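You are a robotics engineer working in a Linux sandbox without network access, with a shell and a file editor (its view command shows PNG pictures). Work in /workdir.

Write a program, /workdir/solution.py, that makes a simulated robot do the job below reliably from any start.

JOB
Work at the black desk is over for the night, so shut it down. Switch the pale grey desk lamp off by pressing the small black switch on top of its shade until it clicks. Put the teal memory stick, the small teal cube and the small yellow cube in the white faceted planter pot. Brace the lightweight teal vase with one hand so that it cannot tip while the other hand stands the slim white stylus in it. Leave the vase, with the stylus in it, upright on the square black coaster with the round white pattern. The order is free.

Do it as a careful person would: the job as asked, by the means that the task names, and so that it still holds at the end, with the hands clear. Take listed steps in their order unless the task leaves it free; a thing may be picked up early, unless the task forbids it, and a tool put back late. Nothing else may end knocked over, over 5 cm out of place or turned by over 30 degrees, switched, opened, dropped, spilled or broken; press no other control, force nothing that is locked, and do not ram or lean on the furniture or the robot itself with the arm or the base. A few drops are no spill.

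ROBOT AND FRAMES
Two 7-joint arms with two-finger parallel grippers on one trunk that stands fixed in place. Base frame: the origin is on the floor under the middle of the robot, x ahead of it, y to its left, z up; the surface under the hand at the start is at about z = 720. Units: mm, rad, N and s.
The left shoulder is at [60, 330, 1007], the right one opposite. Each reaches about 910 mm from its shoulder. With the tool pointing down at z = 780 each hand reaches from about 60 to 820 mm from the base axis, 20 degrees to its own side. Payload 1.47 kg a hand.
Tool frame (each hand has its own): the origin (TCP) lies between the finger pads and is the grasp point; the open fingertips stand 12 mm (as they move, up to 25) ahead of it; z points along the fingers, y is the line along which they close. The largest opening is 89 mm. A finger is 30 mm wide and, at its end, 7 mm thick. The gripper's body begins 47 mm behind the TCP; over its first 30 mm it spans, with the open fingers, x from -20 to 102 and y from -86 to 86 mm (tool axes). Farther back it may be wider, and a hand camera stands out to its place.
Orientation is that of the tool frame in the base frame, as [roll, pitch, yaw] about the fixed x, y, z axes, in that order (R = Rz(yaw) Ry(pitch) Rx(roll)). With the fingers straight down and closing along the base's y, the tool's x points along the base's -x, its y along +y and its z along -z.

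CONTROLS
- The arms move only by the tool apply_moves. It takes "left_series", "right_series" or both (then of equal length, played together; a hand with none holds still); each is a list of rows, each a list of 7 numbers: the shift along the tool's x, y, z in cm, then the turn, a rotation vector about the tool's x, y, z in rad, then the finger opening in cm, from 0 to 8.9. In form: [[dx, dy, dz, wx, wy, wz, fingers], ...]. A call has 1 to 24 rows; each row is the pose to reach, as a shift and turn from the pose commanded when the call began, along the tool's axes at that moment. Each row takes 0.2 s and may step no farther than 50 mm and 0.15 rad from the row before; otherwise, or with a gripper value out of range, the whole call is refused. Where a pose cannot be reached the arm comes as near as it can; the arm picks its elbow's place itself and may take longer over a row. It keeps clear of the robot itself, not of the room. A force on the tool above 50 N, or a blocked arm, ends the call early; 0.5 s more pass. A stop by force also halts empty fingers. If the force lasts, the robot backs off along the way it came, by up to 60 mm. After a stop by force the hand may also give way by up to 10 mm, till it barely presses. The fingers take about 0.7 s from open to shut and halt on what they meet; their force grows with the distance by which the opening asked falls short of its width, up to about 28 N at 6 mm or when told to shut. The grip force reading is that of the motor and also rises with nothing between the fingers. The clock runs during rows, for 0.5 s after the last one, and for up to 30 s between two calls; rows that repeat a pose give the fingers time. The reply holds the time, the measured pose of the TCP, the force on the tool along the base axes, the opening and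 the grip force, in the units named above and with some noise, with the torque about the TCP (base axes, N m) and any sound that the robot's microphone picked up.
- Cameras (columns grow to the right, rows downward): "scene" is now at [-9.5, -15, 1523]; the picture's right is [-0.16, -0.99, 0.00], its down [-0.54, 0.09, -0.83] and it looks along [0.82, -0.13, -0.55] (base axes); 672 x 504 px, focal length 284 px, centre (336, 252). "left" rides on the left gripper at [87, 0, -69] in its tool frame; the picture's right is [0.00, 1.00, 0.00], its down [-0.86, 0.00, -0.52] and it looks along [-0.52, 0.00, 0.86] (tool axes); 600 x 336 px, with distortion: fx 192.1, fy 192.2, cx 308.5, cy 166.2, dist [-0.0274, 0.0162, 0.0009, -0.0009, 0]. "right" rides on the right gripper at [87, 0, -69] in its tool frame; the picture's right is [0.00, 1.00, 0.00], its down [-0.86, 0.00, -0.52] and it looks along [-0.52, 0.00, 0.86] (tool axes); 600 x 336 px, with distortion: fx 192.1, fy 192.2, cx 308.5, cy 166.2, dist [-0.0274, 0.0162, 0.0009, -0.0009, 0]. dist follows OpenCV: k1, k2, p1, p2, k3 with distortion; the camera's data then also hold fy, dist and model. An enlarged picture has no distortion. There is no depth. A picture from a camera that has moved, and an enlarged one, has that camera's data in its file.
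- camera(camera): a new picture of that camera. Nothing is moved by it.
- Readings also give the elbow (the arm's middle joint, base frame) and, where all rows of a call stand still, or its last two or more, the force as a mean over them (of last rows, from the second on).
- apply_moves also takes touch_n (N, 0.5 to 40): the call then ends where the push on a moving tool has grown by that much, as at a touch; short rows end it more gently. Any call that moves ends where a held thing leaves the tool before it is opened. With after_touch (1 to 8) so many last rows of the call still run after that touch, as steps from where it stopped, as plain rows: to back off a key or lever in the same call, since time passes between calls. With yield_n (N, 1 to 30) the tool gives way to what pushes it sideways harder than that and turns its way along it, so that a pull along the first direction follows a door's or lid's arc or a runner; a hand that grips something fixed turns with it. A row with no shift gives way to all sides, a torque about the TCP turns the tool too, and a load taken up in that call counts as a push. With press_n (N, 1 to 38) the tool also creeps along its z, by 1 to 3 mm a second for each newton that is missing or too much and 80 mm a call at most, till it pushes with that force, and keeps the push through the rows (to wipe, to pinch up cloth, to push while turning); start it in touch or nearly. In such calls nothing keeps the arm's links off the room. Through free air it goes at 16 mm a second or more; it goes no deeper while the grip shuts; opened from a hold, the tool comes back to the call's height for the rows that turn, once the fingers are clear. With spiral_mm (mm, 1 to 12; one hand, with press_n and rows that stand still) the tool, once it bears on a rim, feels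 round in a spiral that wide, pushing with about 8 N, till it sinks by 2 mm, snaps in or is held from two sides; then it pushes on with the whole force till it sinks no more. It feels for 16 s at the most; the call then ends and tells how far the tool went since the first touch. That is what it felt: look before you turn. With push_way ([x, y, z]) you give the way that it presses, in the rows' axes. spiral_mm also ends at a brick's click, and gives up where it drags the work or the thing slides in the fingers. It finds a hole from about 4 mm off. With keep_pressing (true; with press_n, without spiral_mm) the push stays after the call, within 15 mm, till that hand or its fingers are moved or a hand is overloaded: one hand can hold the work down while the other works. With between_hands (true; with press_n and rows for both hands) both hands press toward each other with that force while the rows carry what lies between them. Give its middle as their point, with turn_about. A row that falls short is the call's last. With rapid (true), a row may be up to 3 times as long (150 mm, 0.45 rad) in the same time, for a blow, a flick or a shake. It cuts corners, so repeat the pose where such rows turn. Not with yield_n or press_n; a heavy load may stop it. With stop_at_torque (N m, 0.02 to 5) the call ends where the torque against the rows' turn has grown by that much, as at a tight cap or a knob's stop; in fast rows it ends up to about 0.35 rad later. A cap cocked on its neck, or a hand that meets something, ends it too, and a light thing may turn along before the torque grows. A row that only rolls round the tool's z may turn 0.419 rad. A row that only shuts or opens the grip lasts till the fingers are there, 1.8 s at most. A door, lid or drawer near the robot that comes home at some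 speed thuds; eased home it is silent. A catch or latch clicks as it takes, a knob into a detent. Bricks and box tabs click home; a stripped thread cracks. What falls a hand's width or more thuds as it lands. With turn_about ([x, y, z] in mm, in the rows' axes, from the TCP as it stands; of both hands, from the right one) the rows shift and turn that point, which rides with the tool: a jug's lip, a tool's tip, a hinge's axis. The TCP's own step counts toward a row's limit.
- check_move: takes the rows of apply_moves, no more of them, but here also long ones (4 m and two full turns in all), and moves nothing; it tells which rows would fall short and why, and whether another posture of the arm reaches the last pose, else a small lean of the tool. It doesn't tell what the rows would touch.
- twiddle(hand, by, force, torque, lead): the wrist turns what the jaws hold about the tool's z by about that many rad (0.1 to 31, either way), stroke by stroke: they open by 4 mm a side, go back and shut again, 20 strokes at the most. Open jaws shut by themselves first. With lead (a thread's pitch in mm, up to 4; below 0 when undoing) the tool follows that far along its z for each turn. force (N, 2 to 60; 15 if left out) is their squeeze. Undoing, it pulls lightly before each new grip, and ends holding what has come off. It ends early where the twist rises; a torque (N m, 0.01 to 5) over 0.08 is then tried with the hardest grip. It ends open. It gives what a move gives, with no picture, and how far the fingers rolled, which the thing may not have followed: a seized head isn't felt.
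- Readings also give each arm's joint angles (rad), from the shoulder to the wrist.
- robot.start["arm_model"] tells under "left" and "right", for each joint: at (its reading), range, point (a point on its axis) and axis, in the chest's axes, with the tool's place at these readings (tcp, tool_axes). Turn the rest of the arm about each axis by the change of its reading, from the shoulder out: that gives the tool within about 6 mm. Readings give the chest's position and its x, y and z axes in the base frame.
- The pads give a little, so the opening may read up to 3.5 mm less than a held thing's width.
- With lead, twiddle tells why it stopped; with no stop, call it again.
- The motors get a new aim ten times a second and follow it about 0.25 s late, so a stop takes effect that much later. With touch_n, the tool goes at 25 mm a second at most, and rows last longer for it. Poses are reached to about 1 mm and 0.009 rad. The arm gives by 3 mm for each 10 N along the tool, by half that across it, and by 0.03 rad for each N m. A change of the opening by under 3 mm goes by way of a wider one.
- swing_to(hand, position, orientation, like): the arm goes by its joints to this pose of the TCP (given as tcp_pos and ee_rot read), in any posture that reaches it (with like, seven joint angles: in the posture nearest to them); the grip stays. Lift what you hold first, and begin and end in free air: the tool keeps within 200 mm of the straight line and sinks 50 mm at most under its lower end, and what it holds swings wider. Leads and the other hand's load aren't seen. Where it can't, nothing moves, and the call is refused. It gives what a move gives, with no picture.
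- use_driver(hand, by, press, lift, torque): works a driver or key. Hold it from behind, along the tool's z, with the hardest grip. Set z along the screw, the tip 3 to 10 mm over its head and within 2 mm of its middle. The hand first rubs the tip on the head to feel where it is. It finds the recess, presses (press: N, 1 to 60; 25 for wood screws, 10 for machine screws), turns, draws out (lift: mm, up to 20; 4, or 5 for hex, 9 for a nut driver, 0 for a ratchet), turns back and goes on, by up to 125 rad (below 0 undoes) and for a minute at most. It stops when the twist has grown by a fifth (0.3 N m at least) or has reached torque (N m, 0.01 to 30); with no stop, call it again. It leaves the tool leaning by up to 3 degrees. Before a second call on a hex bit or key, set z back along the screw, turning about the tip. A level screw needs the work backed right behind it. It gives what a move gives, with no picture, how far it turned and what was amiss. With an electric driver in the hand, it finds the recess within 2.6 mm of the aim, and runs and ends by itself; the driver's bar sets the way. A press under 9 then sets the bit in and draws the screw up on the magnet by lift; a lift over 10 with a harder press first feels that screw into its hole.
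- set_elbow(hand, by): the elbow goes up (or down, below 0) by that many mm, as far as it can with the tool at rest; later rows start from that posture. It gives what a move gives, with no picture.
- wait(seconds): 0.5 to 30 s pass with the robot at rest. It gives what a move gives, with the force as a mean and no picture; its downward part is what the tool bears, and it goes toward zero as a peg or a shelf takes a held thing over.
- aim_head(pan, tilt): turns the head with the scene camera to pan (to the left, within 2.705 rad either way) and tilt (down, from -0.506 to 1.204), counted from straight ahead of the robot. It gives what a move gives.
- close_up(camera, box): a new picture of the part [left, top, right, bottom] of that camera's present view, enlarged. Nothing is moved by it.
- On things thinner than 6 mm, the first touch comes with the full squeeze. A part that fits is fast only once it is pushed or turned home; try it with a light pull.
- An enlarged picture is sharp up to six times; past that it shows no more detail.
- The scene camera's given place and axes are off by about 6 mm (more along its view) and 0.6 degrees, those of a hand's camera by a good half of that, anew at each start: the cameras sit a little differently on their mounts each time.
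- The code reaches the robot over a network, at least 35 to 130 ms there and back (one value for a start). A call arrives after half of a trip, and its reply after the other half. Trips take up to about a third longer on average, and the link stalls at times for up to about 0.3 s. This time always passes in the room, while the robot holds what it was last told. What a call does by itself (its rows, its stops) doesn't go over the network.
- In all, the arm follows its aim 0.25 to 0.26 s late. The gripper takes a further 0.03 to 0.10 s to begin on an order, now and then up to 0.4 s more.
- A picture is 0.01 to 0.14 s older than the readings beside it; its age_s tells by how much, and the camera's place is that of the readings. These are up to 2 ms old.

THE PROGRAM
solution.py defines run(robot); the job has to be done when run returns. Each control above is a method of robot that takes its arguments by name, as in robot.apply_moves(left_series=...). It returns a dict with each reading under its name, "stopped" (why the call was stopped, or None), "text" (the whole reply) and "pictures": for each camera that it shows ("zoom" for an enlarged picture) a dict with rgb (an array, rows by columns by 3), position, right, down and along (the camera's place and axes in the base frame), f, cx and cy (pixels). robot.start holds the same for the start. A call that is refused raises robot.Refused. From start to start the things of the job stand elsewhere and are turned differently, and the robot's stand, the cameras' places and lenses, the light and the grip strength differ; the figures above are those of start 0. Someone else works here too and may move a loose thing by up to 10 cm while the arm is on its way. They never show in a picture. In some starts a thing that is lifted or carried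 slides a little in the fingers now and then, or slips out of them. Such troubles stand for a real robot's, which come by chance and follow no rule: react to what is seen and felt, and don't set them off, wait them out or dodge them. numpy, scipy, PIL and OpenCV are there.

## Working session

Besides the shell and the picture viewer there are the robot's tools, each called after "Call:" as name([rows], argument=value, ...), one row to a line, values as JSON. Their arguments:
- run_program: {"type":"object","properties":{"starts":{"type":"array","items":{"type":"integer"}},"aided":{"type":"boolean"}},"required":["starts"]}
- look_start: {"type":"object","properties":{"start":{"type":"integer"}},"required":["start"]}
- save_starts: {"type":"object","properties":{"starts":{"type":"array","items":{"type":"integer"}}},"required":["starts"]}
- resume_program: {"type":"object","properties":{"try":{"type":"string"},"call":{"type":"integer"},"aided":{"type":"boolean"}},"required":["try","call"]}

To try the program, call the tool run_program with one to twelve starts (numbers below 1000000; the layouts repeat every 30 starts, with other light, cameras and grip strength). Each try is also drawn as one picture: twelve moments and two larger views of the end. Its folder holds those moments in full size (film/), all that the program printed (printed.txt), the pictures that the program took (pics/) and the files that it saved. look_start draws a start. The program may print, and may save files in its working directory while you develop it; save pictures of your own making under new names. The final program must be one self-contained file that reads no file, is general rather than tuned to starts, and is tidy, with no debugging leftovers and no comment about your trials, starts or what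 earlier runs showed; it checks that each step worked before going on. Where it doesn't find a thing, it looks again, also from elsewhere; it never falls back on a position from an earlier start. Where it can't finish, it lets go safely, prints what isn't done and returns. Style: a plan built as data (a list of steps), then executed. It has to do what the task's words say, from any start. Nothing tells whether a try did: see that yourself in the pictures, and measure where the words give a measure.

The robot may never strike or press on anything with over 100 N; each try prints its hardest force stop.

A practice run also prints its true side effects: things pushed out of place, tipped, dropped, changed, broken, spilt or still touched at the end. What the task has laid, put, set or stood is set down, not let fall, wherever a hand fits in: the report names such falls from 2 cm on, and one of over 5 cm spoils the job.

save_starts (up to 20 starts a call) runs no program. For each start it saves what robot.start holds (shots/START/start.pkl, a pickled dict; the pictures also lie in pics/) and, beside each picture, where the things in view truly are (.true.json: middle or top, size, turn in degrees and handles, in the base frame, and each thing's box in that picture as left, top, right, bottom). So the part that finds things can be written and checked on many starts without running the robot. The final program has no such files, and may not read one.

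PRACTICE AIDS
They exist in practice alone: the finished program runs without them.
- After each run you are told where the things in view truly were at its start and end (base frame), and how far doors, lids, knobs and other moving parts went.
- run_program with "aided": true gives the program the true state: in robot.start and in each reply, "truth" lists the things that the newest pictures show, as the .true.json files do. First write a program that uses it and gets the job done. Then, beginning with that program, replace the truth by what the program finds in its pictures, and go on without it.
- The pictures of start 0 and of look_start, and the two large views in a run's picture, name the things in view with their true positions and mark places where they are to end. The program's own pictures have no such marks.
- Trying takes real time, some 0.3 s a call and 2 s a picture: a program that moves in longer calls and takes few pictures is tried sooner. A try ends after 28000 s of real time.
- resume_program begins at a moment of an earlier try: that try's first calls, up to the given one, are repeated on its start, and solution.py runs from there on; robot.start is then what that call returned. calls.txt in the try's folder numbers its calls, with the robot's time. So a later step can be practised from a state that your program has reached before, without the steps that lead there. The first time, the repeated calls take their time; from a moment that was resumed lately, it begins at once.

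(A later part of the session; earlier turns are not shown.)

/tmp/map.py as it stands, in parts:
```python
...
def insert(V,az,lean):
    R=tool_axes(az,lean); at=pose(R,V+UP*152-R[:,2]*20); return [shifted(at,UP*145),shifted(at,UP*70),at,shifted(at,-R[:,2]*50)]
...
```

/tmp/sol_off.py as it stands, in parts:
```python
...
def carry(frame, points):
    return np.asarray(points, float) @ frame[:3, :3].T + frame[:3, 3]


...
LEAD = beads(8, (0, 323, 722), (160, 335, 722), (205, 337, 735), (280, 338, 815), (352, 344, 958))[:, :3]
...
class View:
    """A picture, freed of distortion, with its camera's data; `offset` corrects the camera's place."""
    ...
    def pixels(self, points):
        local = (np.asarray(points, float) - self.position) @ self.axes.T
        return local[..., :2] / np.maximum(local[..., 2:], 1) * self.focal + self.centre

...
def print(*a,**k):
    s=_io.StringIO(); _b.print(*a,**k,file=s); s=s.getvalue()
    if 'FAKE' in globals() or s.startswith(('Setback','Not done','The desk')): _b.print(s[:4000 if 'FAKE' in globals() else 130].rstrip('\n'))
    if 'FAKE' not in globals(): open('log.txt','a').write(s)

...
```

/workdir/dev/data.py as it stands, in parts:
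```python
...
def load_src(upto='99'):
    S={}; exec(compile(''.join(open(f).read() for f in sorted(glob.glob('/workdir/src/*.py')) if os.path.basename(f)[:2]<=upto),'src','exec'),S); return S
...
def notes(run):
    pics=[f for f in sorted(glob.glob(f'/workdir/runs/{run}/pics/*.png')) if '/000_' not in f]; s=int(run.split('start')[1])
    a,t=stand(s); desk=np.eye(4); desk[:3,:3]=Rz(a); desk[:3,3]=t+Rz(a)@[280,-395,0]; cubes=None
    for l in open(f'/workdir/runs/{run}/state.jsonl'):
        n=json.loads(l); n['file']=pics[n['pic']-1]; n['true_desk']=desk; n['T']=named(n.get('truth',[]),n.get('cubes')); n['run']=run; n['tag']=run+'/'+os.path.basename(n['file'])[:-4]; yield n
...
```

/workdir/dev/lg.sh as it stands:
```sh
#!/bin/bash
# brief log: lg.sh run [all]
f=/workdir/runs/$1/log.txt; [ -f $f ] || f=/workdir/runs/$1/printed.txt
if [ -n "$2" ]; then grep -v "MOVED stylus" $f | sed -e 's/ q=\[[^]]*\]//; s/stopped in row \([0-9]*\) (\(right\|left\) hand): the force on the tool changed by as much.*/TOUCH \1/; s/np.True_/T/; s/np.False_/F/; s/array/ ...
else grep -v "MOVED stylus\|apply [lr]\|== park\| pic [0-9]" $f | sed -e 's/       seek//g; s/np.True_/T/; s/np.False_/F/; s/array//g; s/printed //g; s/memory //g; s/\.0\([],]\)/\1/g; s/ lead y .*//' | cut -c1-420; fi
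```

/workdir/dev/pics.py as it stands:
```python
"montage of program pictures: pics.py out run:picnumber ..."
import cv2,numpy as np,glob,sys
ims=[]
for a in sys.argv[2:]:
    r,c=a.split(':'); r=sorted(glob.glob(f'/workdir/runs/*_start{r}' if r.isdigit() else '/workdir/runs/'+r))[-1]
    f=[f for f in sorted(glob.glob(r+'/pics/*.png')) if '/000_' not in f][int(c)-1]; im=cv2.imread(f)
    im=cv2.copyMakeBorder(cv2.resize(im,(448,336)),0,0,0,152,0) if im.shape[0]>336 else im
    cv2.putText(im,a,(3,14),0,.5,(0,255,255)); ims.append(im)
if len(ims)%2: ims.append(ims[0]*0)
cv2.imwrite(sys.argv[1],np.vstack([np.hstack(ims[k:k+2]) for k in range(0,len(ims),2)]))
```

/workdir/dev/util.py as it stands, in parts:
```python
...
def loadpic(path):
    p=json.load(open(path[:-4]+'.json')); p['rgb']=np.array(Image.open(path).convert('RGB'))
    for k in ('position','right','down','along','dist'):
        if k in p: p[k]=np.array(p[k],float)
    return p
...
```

View /workdir/runs/017_start128/film.png

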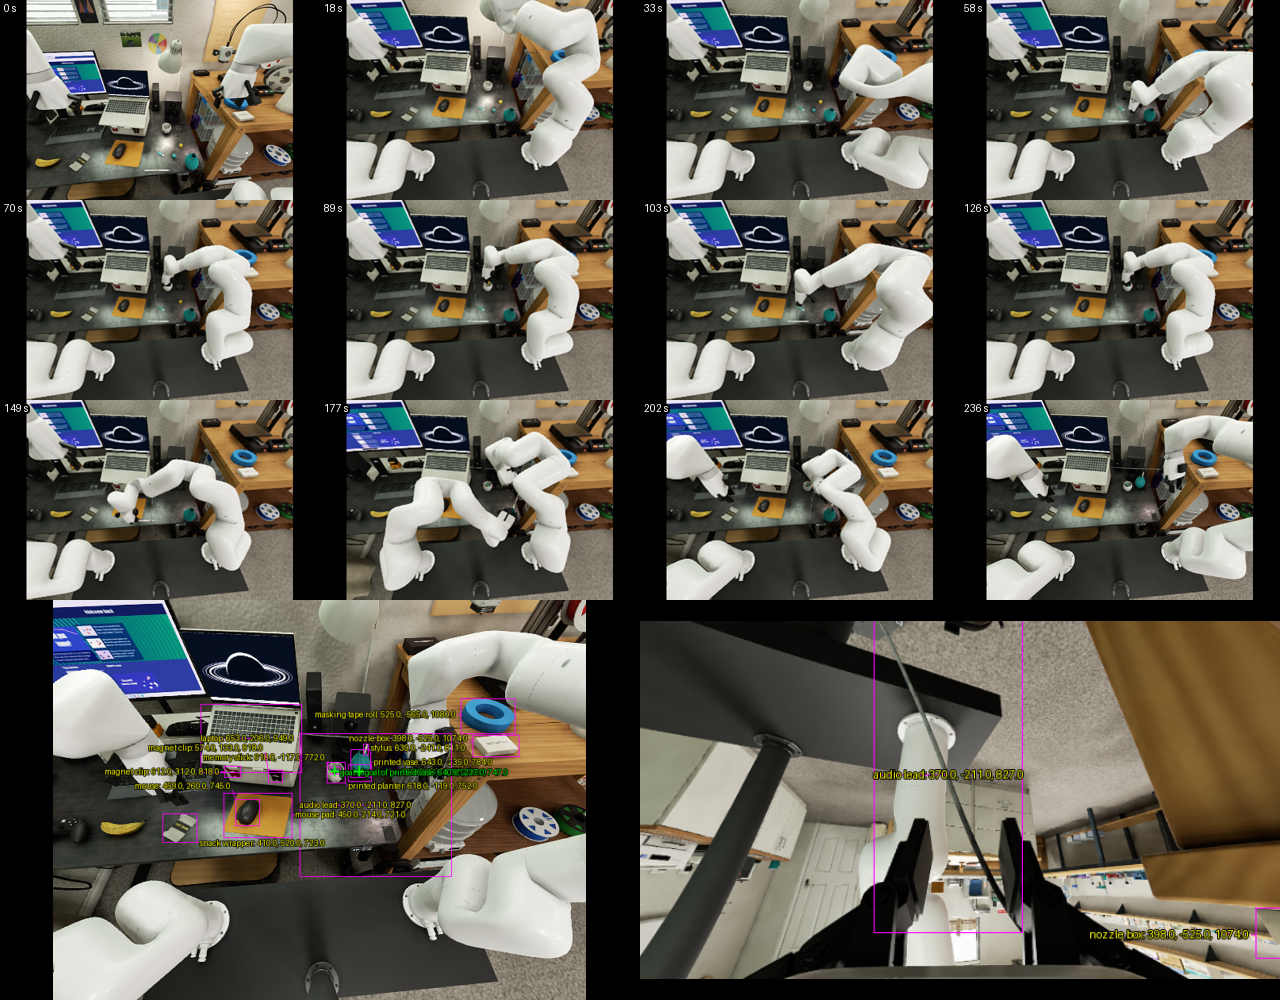

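```bash
cd /workdir && python3 dev/pics.py /tmp/m.png 128:20 128:21 128:22 128:24 && python3 - <<'E'
from PIL import Image
a=Image.open('/tmp/m.png'); b=Image.open('/workdir/runs/017_start128/film/08_149s.png').convert('RGB'); print(b.size)
b=b.crop((170,130,450,310)).resize((840,540),Image.LANCZOS)
W=Image.new('RGB',(1200,a.size[1]+540)); W.paste(a,(0,0)); W.paste(b,(0,a.size[1])); W.save('/tmp/m.png')
E
grep -A1 "pic 20" runs/017_start128/log.txt | cut -c1-300
```

```text
(640, 400)
  [65] camera right pic 20
       seek vase 0.41       seek planter 0.68       seek stylus 0.69    >> glance stylus [301.0, -12.0] 85 err [-1.1, 2.2] 0 lead y [-4.0, -4.0, 2.0, 4.0, 7.0, 7.0, 4.0]
```

View /tmp/m.png

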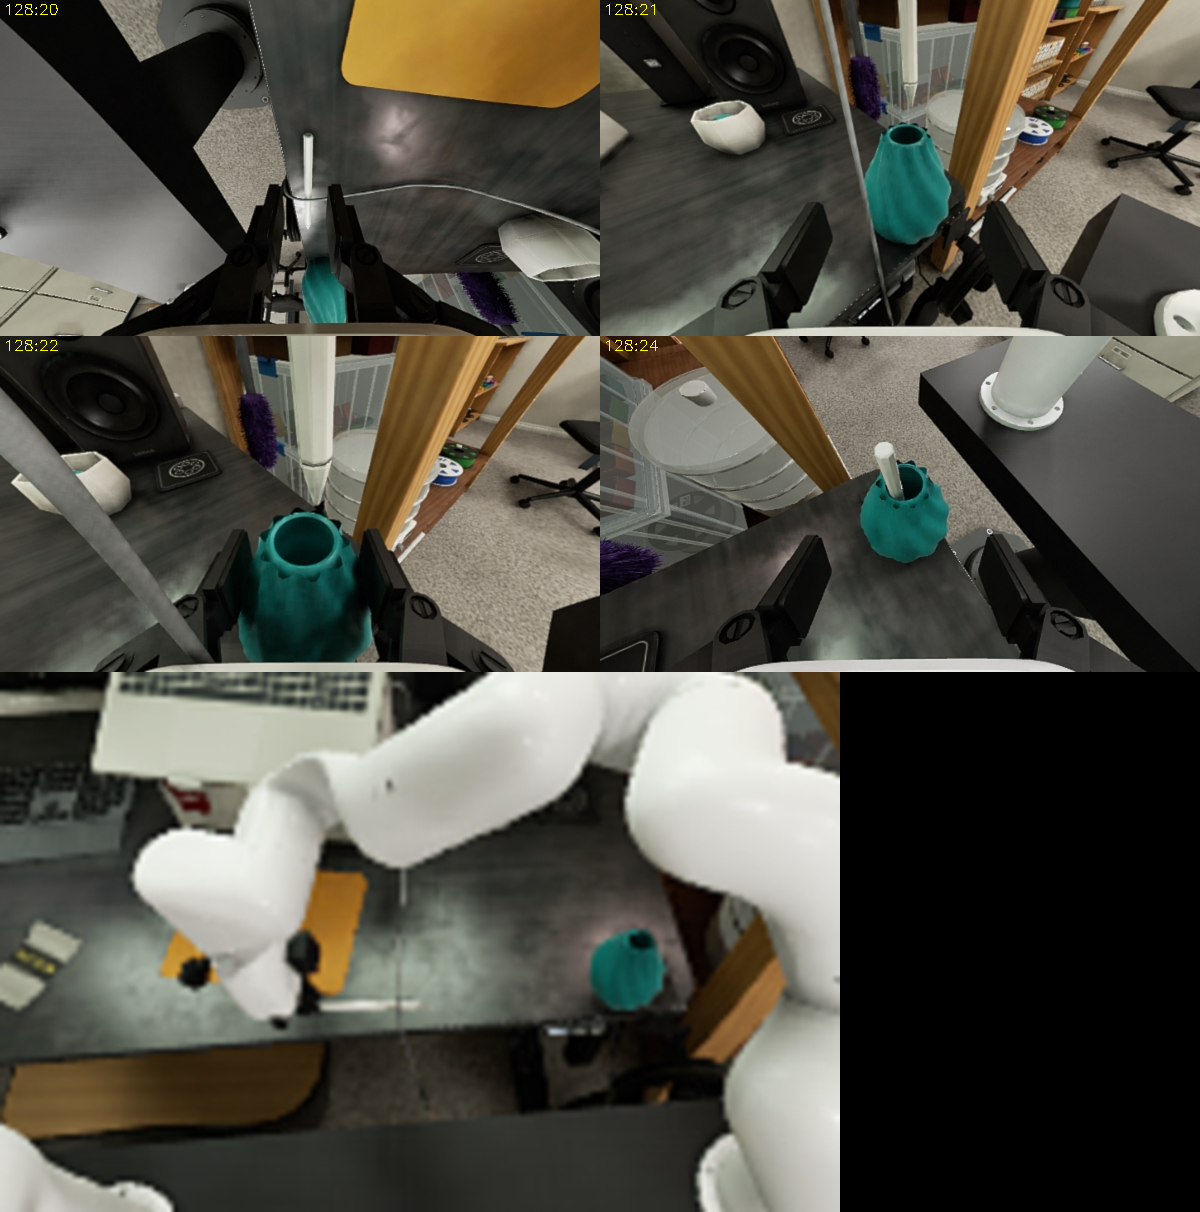

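```bash
cd /workdir && python3 - <<'E'
import json
for l in open('/workdir/runs/017_start124/state.jsonl'):
    d=json.loads(l)
    if 150<d['time']<215: print(d['time'],d['what'],[ (t['name'],t['centre'],t.get('tilt'),t.get('foot_top_z')) for t in d['truth'] if t['name'] in('printed vase','audio lead')],d['things'].get('vase'))
E
grep "\[8[2-9]\]\|\[9[0-6]\]" runs/017_start124/log.txt | cut -c1-170; ls runs/017_start124/film; python3 dev/pics.py /tmp/m.png 124:22 124:23
```

```text
163.0 ['glance', 'right', 'vase'] [('printed vase', [467.0, -217.0, 780.0], 0, [720.0, 840.0]), ('audio lead', [365.0, -18.0, 486.0], None, None)] [467.5844279491351, -215.76018155643604, 720.0, 0.0]
184.8 ['glance', 'right', 'stylus'] [('printed vase', [334.0, -15.0, 782.0], 4, [718.0, 845.0]), ('audio lead', [363.0, -18.0, 484.0], None, None)] [334.6797277461619, -11.926059496260814, 720.0, 0.0]
212.0 ['glance', 'left', 'vase'] [('printed vase', [-104.0, -359.0, 38.0], 104, [-18.0, 94.0]), ('audio lead', [329.0, -30.0, 461.0], None, None)] [334.6797277461619, -11.926059496260814, 720.0, 0.0]
  [82] t=171.0 (0+3s) apply r4 [398.2, -191.0, 805.8] F=[-0.2, 0.5, -0.4] w=80.2 q=[1.3, 0.6, -0.4, 2.1, -0.6, 1.4, 2.6]  
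  [83] t=172.6 (0+6s) apply r5 [349.6, -112.8, 803.4] F=[0.2, -0.2, 0.6] w=80.2 q=[1.4, 0.7, -0.3, 2.0, -0.5, 1.5, 2.7]  
  [84] t=174.2 (0+5s) apply r5 [335.5, -9.0, 806.4] F=[-0.2, -0.5, -1.2] w=80.2 q=[1.4, 0.9, -0.3, 1.5, -0.4, 1.8, 2.6]  
  [85] t=176.4 (0+11s) apply r13 [334.3, -9.2, 795.7] F=[-0.5, 0.6, 0.9] w=80.2 q=[1.4, 0.9, -0.3, 1.5, -0.4, 1.7, 2.6] stopped in row 8 (right hand): the force on the to
  [86] t=177.4 (0+5s) apply r1 [334.3, -9.2, 795.7] F=[0.01, 0.27, 0.35] w=88.7 q=[1.4, 0.9, -0.3, 1.5, -0.4, 1.7, 2.6]  
  [87] t=180.0 (0+5s) apply r10 [323.8, 52.4, 844.5] F=[-0.4, 0.3, 0.3] w=88.7 q=[1.4, 1.0, -0.3, 1.2, -0.4, 2.0, 2.6]  
  [88] t=184.8 (2+8s) apply r13 [411.2, -146.6, 823.2] F=[0.3, 0.3, 0.1] w=27.0 q=[0.9, -0.0, -0.5, 2.6, 0.4, 0.6, 1.7]  
  [89] camera right pic 23
  [90] t=188.6 (2+6s) apply r5 [413.4, -133.1, 762.4] F=[0.9, -0.4, 0.0] w=27.0 q=[0.9, 0.2, -0.4, 2.5, 0.7, 0.4, 1.4]  
  [91] t=190.8 (0+4s) apply r7 [412.3, -130.8, 747.8] F=[0.1, -0.3, 1.6] w=27.0 q=[0.9, 0.3, -0.4, 2.5, 0.8, 0.4, 1.4] stopped in row 7 (right hand): the force on the too
  [92] t=191.6 (0+2s) apply r1 [412.3, -130.8, 749.1] F=[0.3, 0.1, 0.1] w=27.0 q=[0.9, 0.2, -0.4, 2.5, 0.8, 0.4, 1.4]  
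  [93] t=192.6 (0+3s) apply r1 [412.3, -130.8, 749.1] F=[0.07, 0.14, 0.03] w=8.3 q=[0.9, 0.2, -0.4, 2.5, 0.8, 0.4, 1.4]  
  [94] t=194.0 (0+8s) apply r4 [411.9, -130.1, 782.2] F=[-0.3, -0.2, -0.4] w=8.3 q=[0.9, 0.1, -0.4, 2.5, 0.6, 0.5, 1.5]  
  [95] t=201.5 (2+40s) apply r24 [403.9, -47.9, 1037.4] F=[-0.4, 0.8, 0.5] w=8.3 q=[0.6, 0.1, -0.4, 2.1, 1.0, 1.6, -1.5]  ['heard: thud, thud']
  [96] t=203.3 (0+12s) apply r6 [347.7, -33.6, 1017.8] F=[-0.6, 0.0, -1.0] w=8.3 q=[0.6, 0.0, -0.4, 2.3, 1.2, 1.7, -2.4]  
00_0s.png
01_21s.png
02_68s.png
03_97s.png
04_138s.png
05_185s.png
06_271s.png
07_348s.png
08_505s.png
09_631s.png
10_827s.png
11_881s.png
```

View /tmp/m.png

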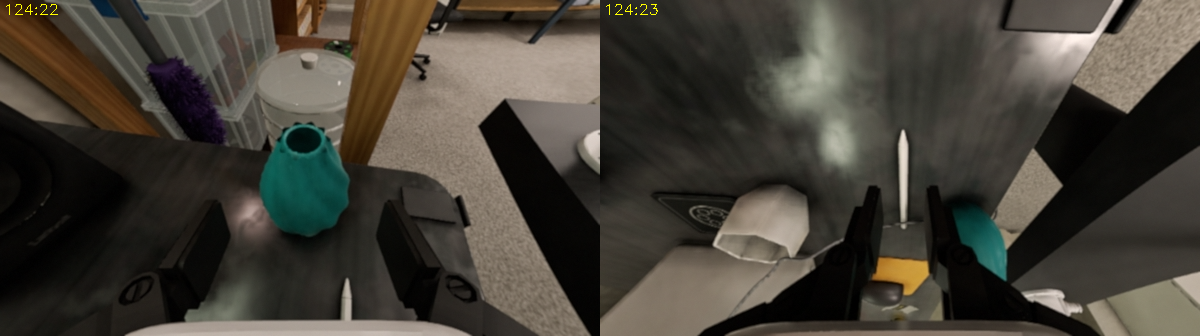

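```bash
cd /workdir && cat src/40_view.py && grep -n "def trace_lead" -A42 src/45_finding.py; grep -o "lead y .*" runs/017_start124/log.txt | head -8;  grep -o '"name": "audio lead", "centre": [^]]*' runs/017_start124/state.jsonl | uniq | head -20; dev/lg.sh 017_start124 all 130 | awk '/== stow yellow/{f=1} /== stow memory/{f=0} f'
```

```text
# ---------------------------------------------------------------- pictures

# How strongly a pixel has each tint; a step of one is a clear difference.
TINTS = {
    "teal": lambda r, g, b: 7 * (np.minimum(g, b) - r) / (np.maximum(g, b) + 40),
    "yellow": lambda r, g, b: 7 * np.maximum(np.minimum(2 * g - r - b, 2 * (r - b)), 0) / (r + 40),
    "orange": lambda r, g, b: 6 * (r - b) / (r + 40),
    "white": lambda r, g, b: 4 * np.log(np.minimum(np.minimum(r, g), b) + 25),
    "light": lambda r, g, b: 4 * np.log((r + g + b) / 3 + 25),
    "black": lambda r, g, b: -6 * np.log((r + g + b) / 3 + 5),
}


class View:
    """A picture, freed of distortion, with its camera's data; `offset` corrects the camera's place."""

    def __init__(self, picture, offset=0.0):
        self.rgb = np.asarray(picture["rgb"], np.float32)
        self.position = np.array(picture["position"], float) + offset
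        self.axes = np.array([picture["right"], picture["down"], picture["along"]], float)
        self.focal = np.array([picture["f"], picture.get("fy", picture["f"])])
        self.centre = np.array([picture["cx"], picture["cy"]]) - 0.5
        self.size = np.array(self.rgb.shape[1::-1])
        self.shown = np.ones(self.rgb.shape[:2], np.float32)
        self.tints = {}
        if picture.get("dist") is not None:
            lens = np.array([[self.focal[0], 0, self.centre[0]], [0, self.focal[1], self.centre[1]], [0, 0, 1]])
            self.rgb, self.shown = (cv2.undistort(layer, lens, np.array(picture["dist"], float))
                                    for layer in (self.rgb, self.shown))

    def pixels(self, points):
        local = (np.asarray(points, float) - self.position) @ self.axes.T
        return local[..., :2] / np.maximum(local[..., 2:], 1) * self.focal + self.centre

    def ray(self, pixel):
        return unit(np.append((pixel - self.centre) / self.focal, 1) @ self.axes)

    def scale(self, point):
        """Pixels to the millimetre at a point."""
        return self.focal[0] / max((point - self.position) @ self.axes[2], 30)

    def box(self, points):
        """The part of the picture that holds the points, as close_up takes it."""
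        pixels = self.pixels(points)
        corners = np.clip([np.floor(pixels.min(0)), np.ceil(pixels.max(0))], 0, self.size)
        return [int(value) for value in corners.ravel()]

    def tint(self, name, blur=0.7):
        if (name, blur) not in self.tints:
            plain = TINTS[name](*np.moveaxis(cv2.GaussianBlur(self.rgb, (0, 0), 0.5), -1, 0))
            self.tints[name, blur] = cv2.GaussianBlur(plain, (0, 0), blur)
        return self.tints[name, blur]

    def read(self, layer, pixels):
        """A layer's values at these pixels; NaN where the picture does not show them."""
        where = np.clip(pixels, -9, 9999).reshape(-1, pixels.shape[-2], 2).astype(np.float32)
        values, shown = (cv2.remap(one, where, None, cv2.INTER_LINEAR) for one in (layer, self.shown))
        return np.where(shown > 0.99, values, np.nan).reshape(pixels.shape[:-1])

    def without(self, *clouds):
        """The same view, less what the hull of each cloud of points covers."""
        view = copy.copy(self)
        view.shown = self.shown.copy()
        for cloud in clouds:
            hull = cv2.convexHull(np.clip(self.pixels(cloud), -9999, 9999).round().astype(np.int32))
            cv2.fillConvexPoly(view.shown, hull, 0.0)
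        return view


def meeting_point(sightings):
    """Where two of the sight lines (origin, direction) meet at a fair angle, or None."""
    for (a, u), (b, v) in itertools.combinations(sightings[::-1], 2):
        if u @ v < math.cos(radians(18)):
            s, t = np.linalg.lstsq(np.column_stack([u, -v]), b - a, rcond=None)[0]
            if math.dist(a + s * u, b + t * v) < 4:
                return (a + s * u + b + t * v) / 2
    return None
205:def trace_lead(view, lead, across, slack, watched=True):
206-    """The lead's points, moved sideways to the smooth course on which the picture shows a thin line.
207-
208-    Points that are not `watched` are not looked for and only follow the others."""
209-    shifts = np.arange(-slack, slack + 1.0)
210-    points = lead[:, None] + shifts[:, None] * across
211-    pixels, layer = view.pixels(points), view.tint("light", 0.4)
212-    step = view.pixels(points + across) - pixels
213-    side = unit(step) * np.clip(3.5 * np.linalg.norm(step, axis=2, keepdims=True), 2.5, 9)
214-    on, left, right = (view.read(layer, pixels + k * side) for k in (0, -1, 1))
215-    line = np.maximum(on - np.maximum(left, right), (np.minimum(left, right) - on) / 1.5)
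216-    costs = 0.003 * np.abs(shifts) - np.nan_to_num(np.tanh(3 * np.maximum(line, 0))) * np.reshape(watched, (-1, 1))
217-    total, origins = costs[-1] + np.abs(shifts) / 10, []
218-    for row in costs[-2::-1]:
219-        choices = total + 0.025 * (shifts[:, None] - shifts) ** 2
220-        origins.append(choices.argmin(1))
221-        total = row + choices.min(1)
222-    course = [total.argmin()]
223-    for origin in origins[::-1]:
224-        course.append(origin[course[-1]])
225-    return points[np.arange(len(lead)), course]
lead y [9.0, 10.0, 9.0, 8.0, 11.0, 10.0, 7.0]
lead y [3.0, 4.0, 4.0, 2.0, 4.0, 4.0, 2.0]
lead y [-3.0, 1.0, 4.0, 2.0, 4.0, 4.0, 2.0]
lead y [-3.0, 1.0, 4.0, 2.0, 4.0, 4.0, 2.0]
lead y [-3.0, 1.0, 4.0, 2.0, 4.0, 4.0, 2.0]
lead y [-9.0, -5.0, -8.0, -3.0, 4.0, 4.0, 2.0]
lead y [-69.0, -68.0, -64.0, -44.0, -20.0, -4.0, 6.0]
lead y [-68.0, -68.0, -64.0, -44.0, -20.0, -4.0, 6.0]
"name": "audio lead", "centre": [358.0, -6.0, 472.0
"name": "audio lead", "centre": [365.0, -19.0, 486.0
"name": "audio lead", "centre": [365.0, -18.0, 486.0
"name": "audio lead", "centre": [363.0, -18.0, 484.0
"name": "audio lead", "centre": [329.0, -30.0, 461.0
== stow yellow cube
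== pick yellow cube  
  [38] t=84.8 (2+9s) apply r18 [591.2, 29.8, 832.7] F=[-0.2, -0.4, 0.5] w=40.0  
  [39] camera right pic 14
       seek vase 0.05       seek planter 0.72       seek yellow cube 0.75    >> glance yellow cube [600.0, 48.0] 61 err [1.1, 1.0]
  [40] t=87.5 (2+10s) apply r5 [594.0, 41.0, 775.0] F=[1.0, 0.8, 2.2] w=40.0  
  [41] t=89.7 (0+10s) apply r8 [599.3, 43.7, 758.4] F=[0.3, 0.5, 3.6] w=40.5  
      MOVED test cube2 [599.0, 47.0, 731.0] -> [601.0, 45.0, 731.0]
  [42] t=90.7 (0+5s) apply r1 [599.0, 45.8, 762.6] F=[-3.29, -0.26, 8.1] w=22.8  
      MOVED test cube2 [601.0, 45.0, 731.0] -> [602.0, 48.0, 732.0]
  [43] t=92.1 (0+11s) apply r4 [595.7, 40.9, 786.0] F=[-0.2, 0.1, -0.3] w=22.8  
  [44] t=94.6 (2+17s) apply r4 [579.0, -26.7, 852.2] F=[0.4, 0.0, 0.6] w=22.8  
  [45] camera right pic 15
       seek vase 0.07       seek planter 0.85    >> glance planter [563.0, -40.0] 38 err [0.7, 0.4] 0
  [46] t=96.6 (1+11s) apply r3 [554.2, -46.5, 837.2] F=[-0.4, 0.2, -0.7] w=22.8  
  [47] t=98.3 (0+10s) apply r24 [556.7, -44.1, 827.0] F=[-1.0, 0.5, 0.8] w=22.8 TOUCH 6
  [48] t=99.3 (0+6s) apply r2 [555.5, -46.5, 836.9] F=[-0.4, -0.7, -4.1] w=22.8  
  [49] t=101.8 (1+16s) apply r3 [576.3, -16.1, 849.7] F=[-0.7, -0.4, 0.6] w=22.5  
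  [50] camera right pic 16
       seek vase 0.07       seek planter 0.80    >> glance planter [563.0, -39.0] 38 err [0.7, 0.6] 0
  [51] t=103.7 (1+15s) apply r3 [558.6, -45.7, 834.1] F=[-0.4, -0.1, -0.1] w=22.5  
  [52] t=105.8 (0+14s) apply r24 [560.0, -44.2, 817.3] F=[-0.1, 0.3, -0.2] w=22.5 TOUCH 8
  [53] t=106.8 (0+6s) apply r2 [560.4, -42.9, 835.2] F=[0.7, 0.7, -0.1] w=22.5  
  [54] t=109.5 (2+15s) apply r3 [566.9, -13.2, 848.7] F=[-1.0, -0.3, -0.5] w=22.5  
  [55] camera right pic 17
       seek vase 0.23       seek planter 0.76    >> glance planter [563.0, -39.0] 39 err [0.9, 0.9] 0
  [56] t=111.6 (1+13s) apply r2 [563.9, -34.0, 836.9] F=[0.3, -0.2, 0.0] w=22.5  
  [57] t=115.1 (0+23s) apply r24 [564.4, -32.0, 801.2] F=[0.1, 0.6, -0.1] w=22.5 TOUCH 15
  [58] t=116.1 (0+5s) apply r1 [564.6, -31.0, 801.6] F=[0.0, 0.13, 0.15] w=28.8  
  [59] t=118.1 (0+12s) apply r7 [567.1, -12.0, 848.0] F=[-0.1, 0.0, 0.5] w=28.8  
  [60] camera right pic 18
    >> seen_in_planter (T, [('printed planter', [562.0, -39.0, 752.0], 0), ('test cube', [555.0, -43.0, 735.0], 0), ('test cube', 
```

```bash
cd /workdir && cat > /tmp/a.py <<'E'
import sys; sys.path.insert(0,'/workdir/dev')
from data import *
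S=load_src('55'); globals().update(S)
ims=[]
for n in notes('017_start124'):
    if n['pic'] in (20,23,25) and n['what'][0] in('glance','survey','seen_in_planter'):
        v=View(loadpic(n['file'])); im=cv2.imread(n['file']); k=2; im=cv2.resize(im,None,fx=k,fy=k,interpolation=cv2.INTER_CUBIC)
        for dy,col in ((0,(255,0,255)),(-20,(0,255,255))):
          for p in v.pixels(carry(n['true_desk'],LEAD+(0,dy,0))): cv2.circle(im,tuple(((p+.5)*k).astype(int)),1,col,-1)
        ims.append(im[:, :1200][-672:]); print(n['tag'],n['what'])
b=cv2.imread('/workdir/runs/017_start124/film/05_185s.png')[140:290,220:420]; ims.append(cv2.resize(b,(1200,672),interpolation=cv2.INTER_CUBIC))
cv2.imwrite('/tmp/m.png',cv2.resize(np.vstack([np.hstack(ims[:2]),np.hstack(ims[-2:])]),None,fx=.75,fy=.75,interpolation=cv2.INTER_AREA))
E
python3 /tmp/a.py
```

```text
017_start124/087_right ['glance', 'right', 'planter']
017_start124/112_right ['glance', 'right', 'stylus']
017_start124/139_zoom ['survey']
```

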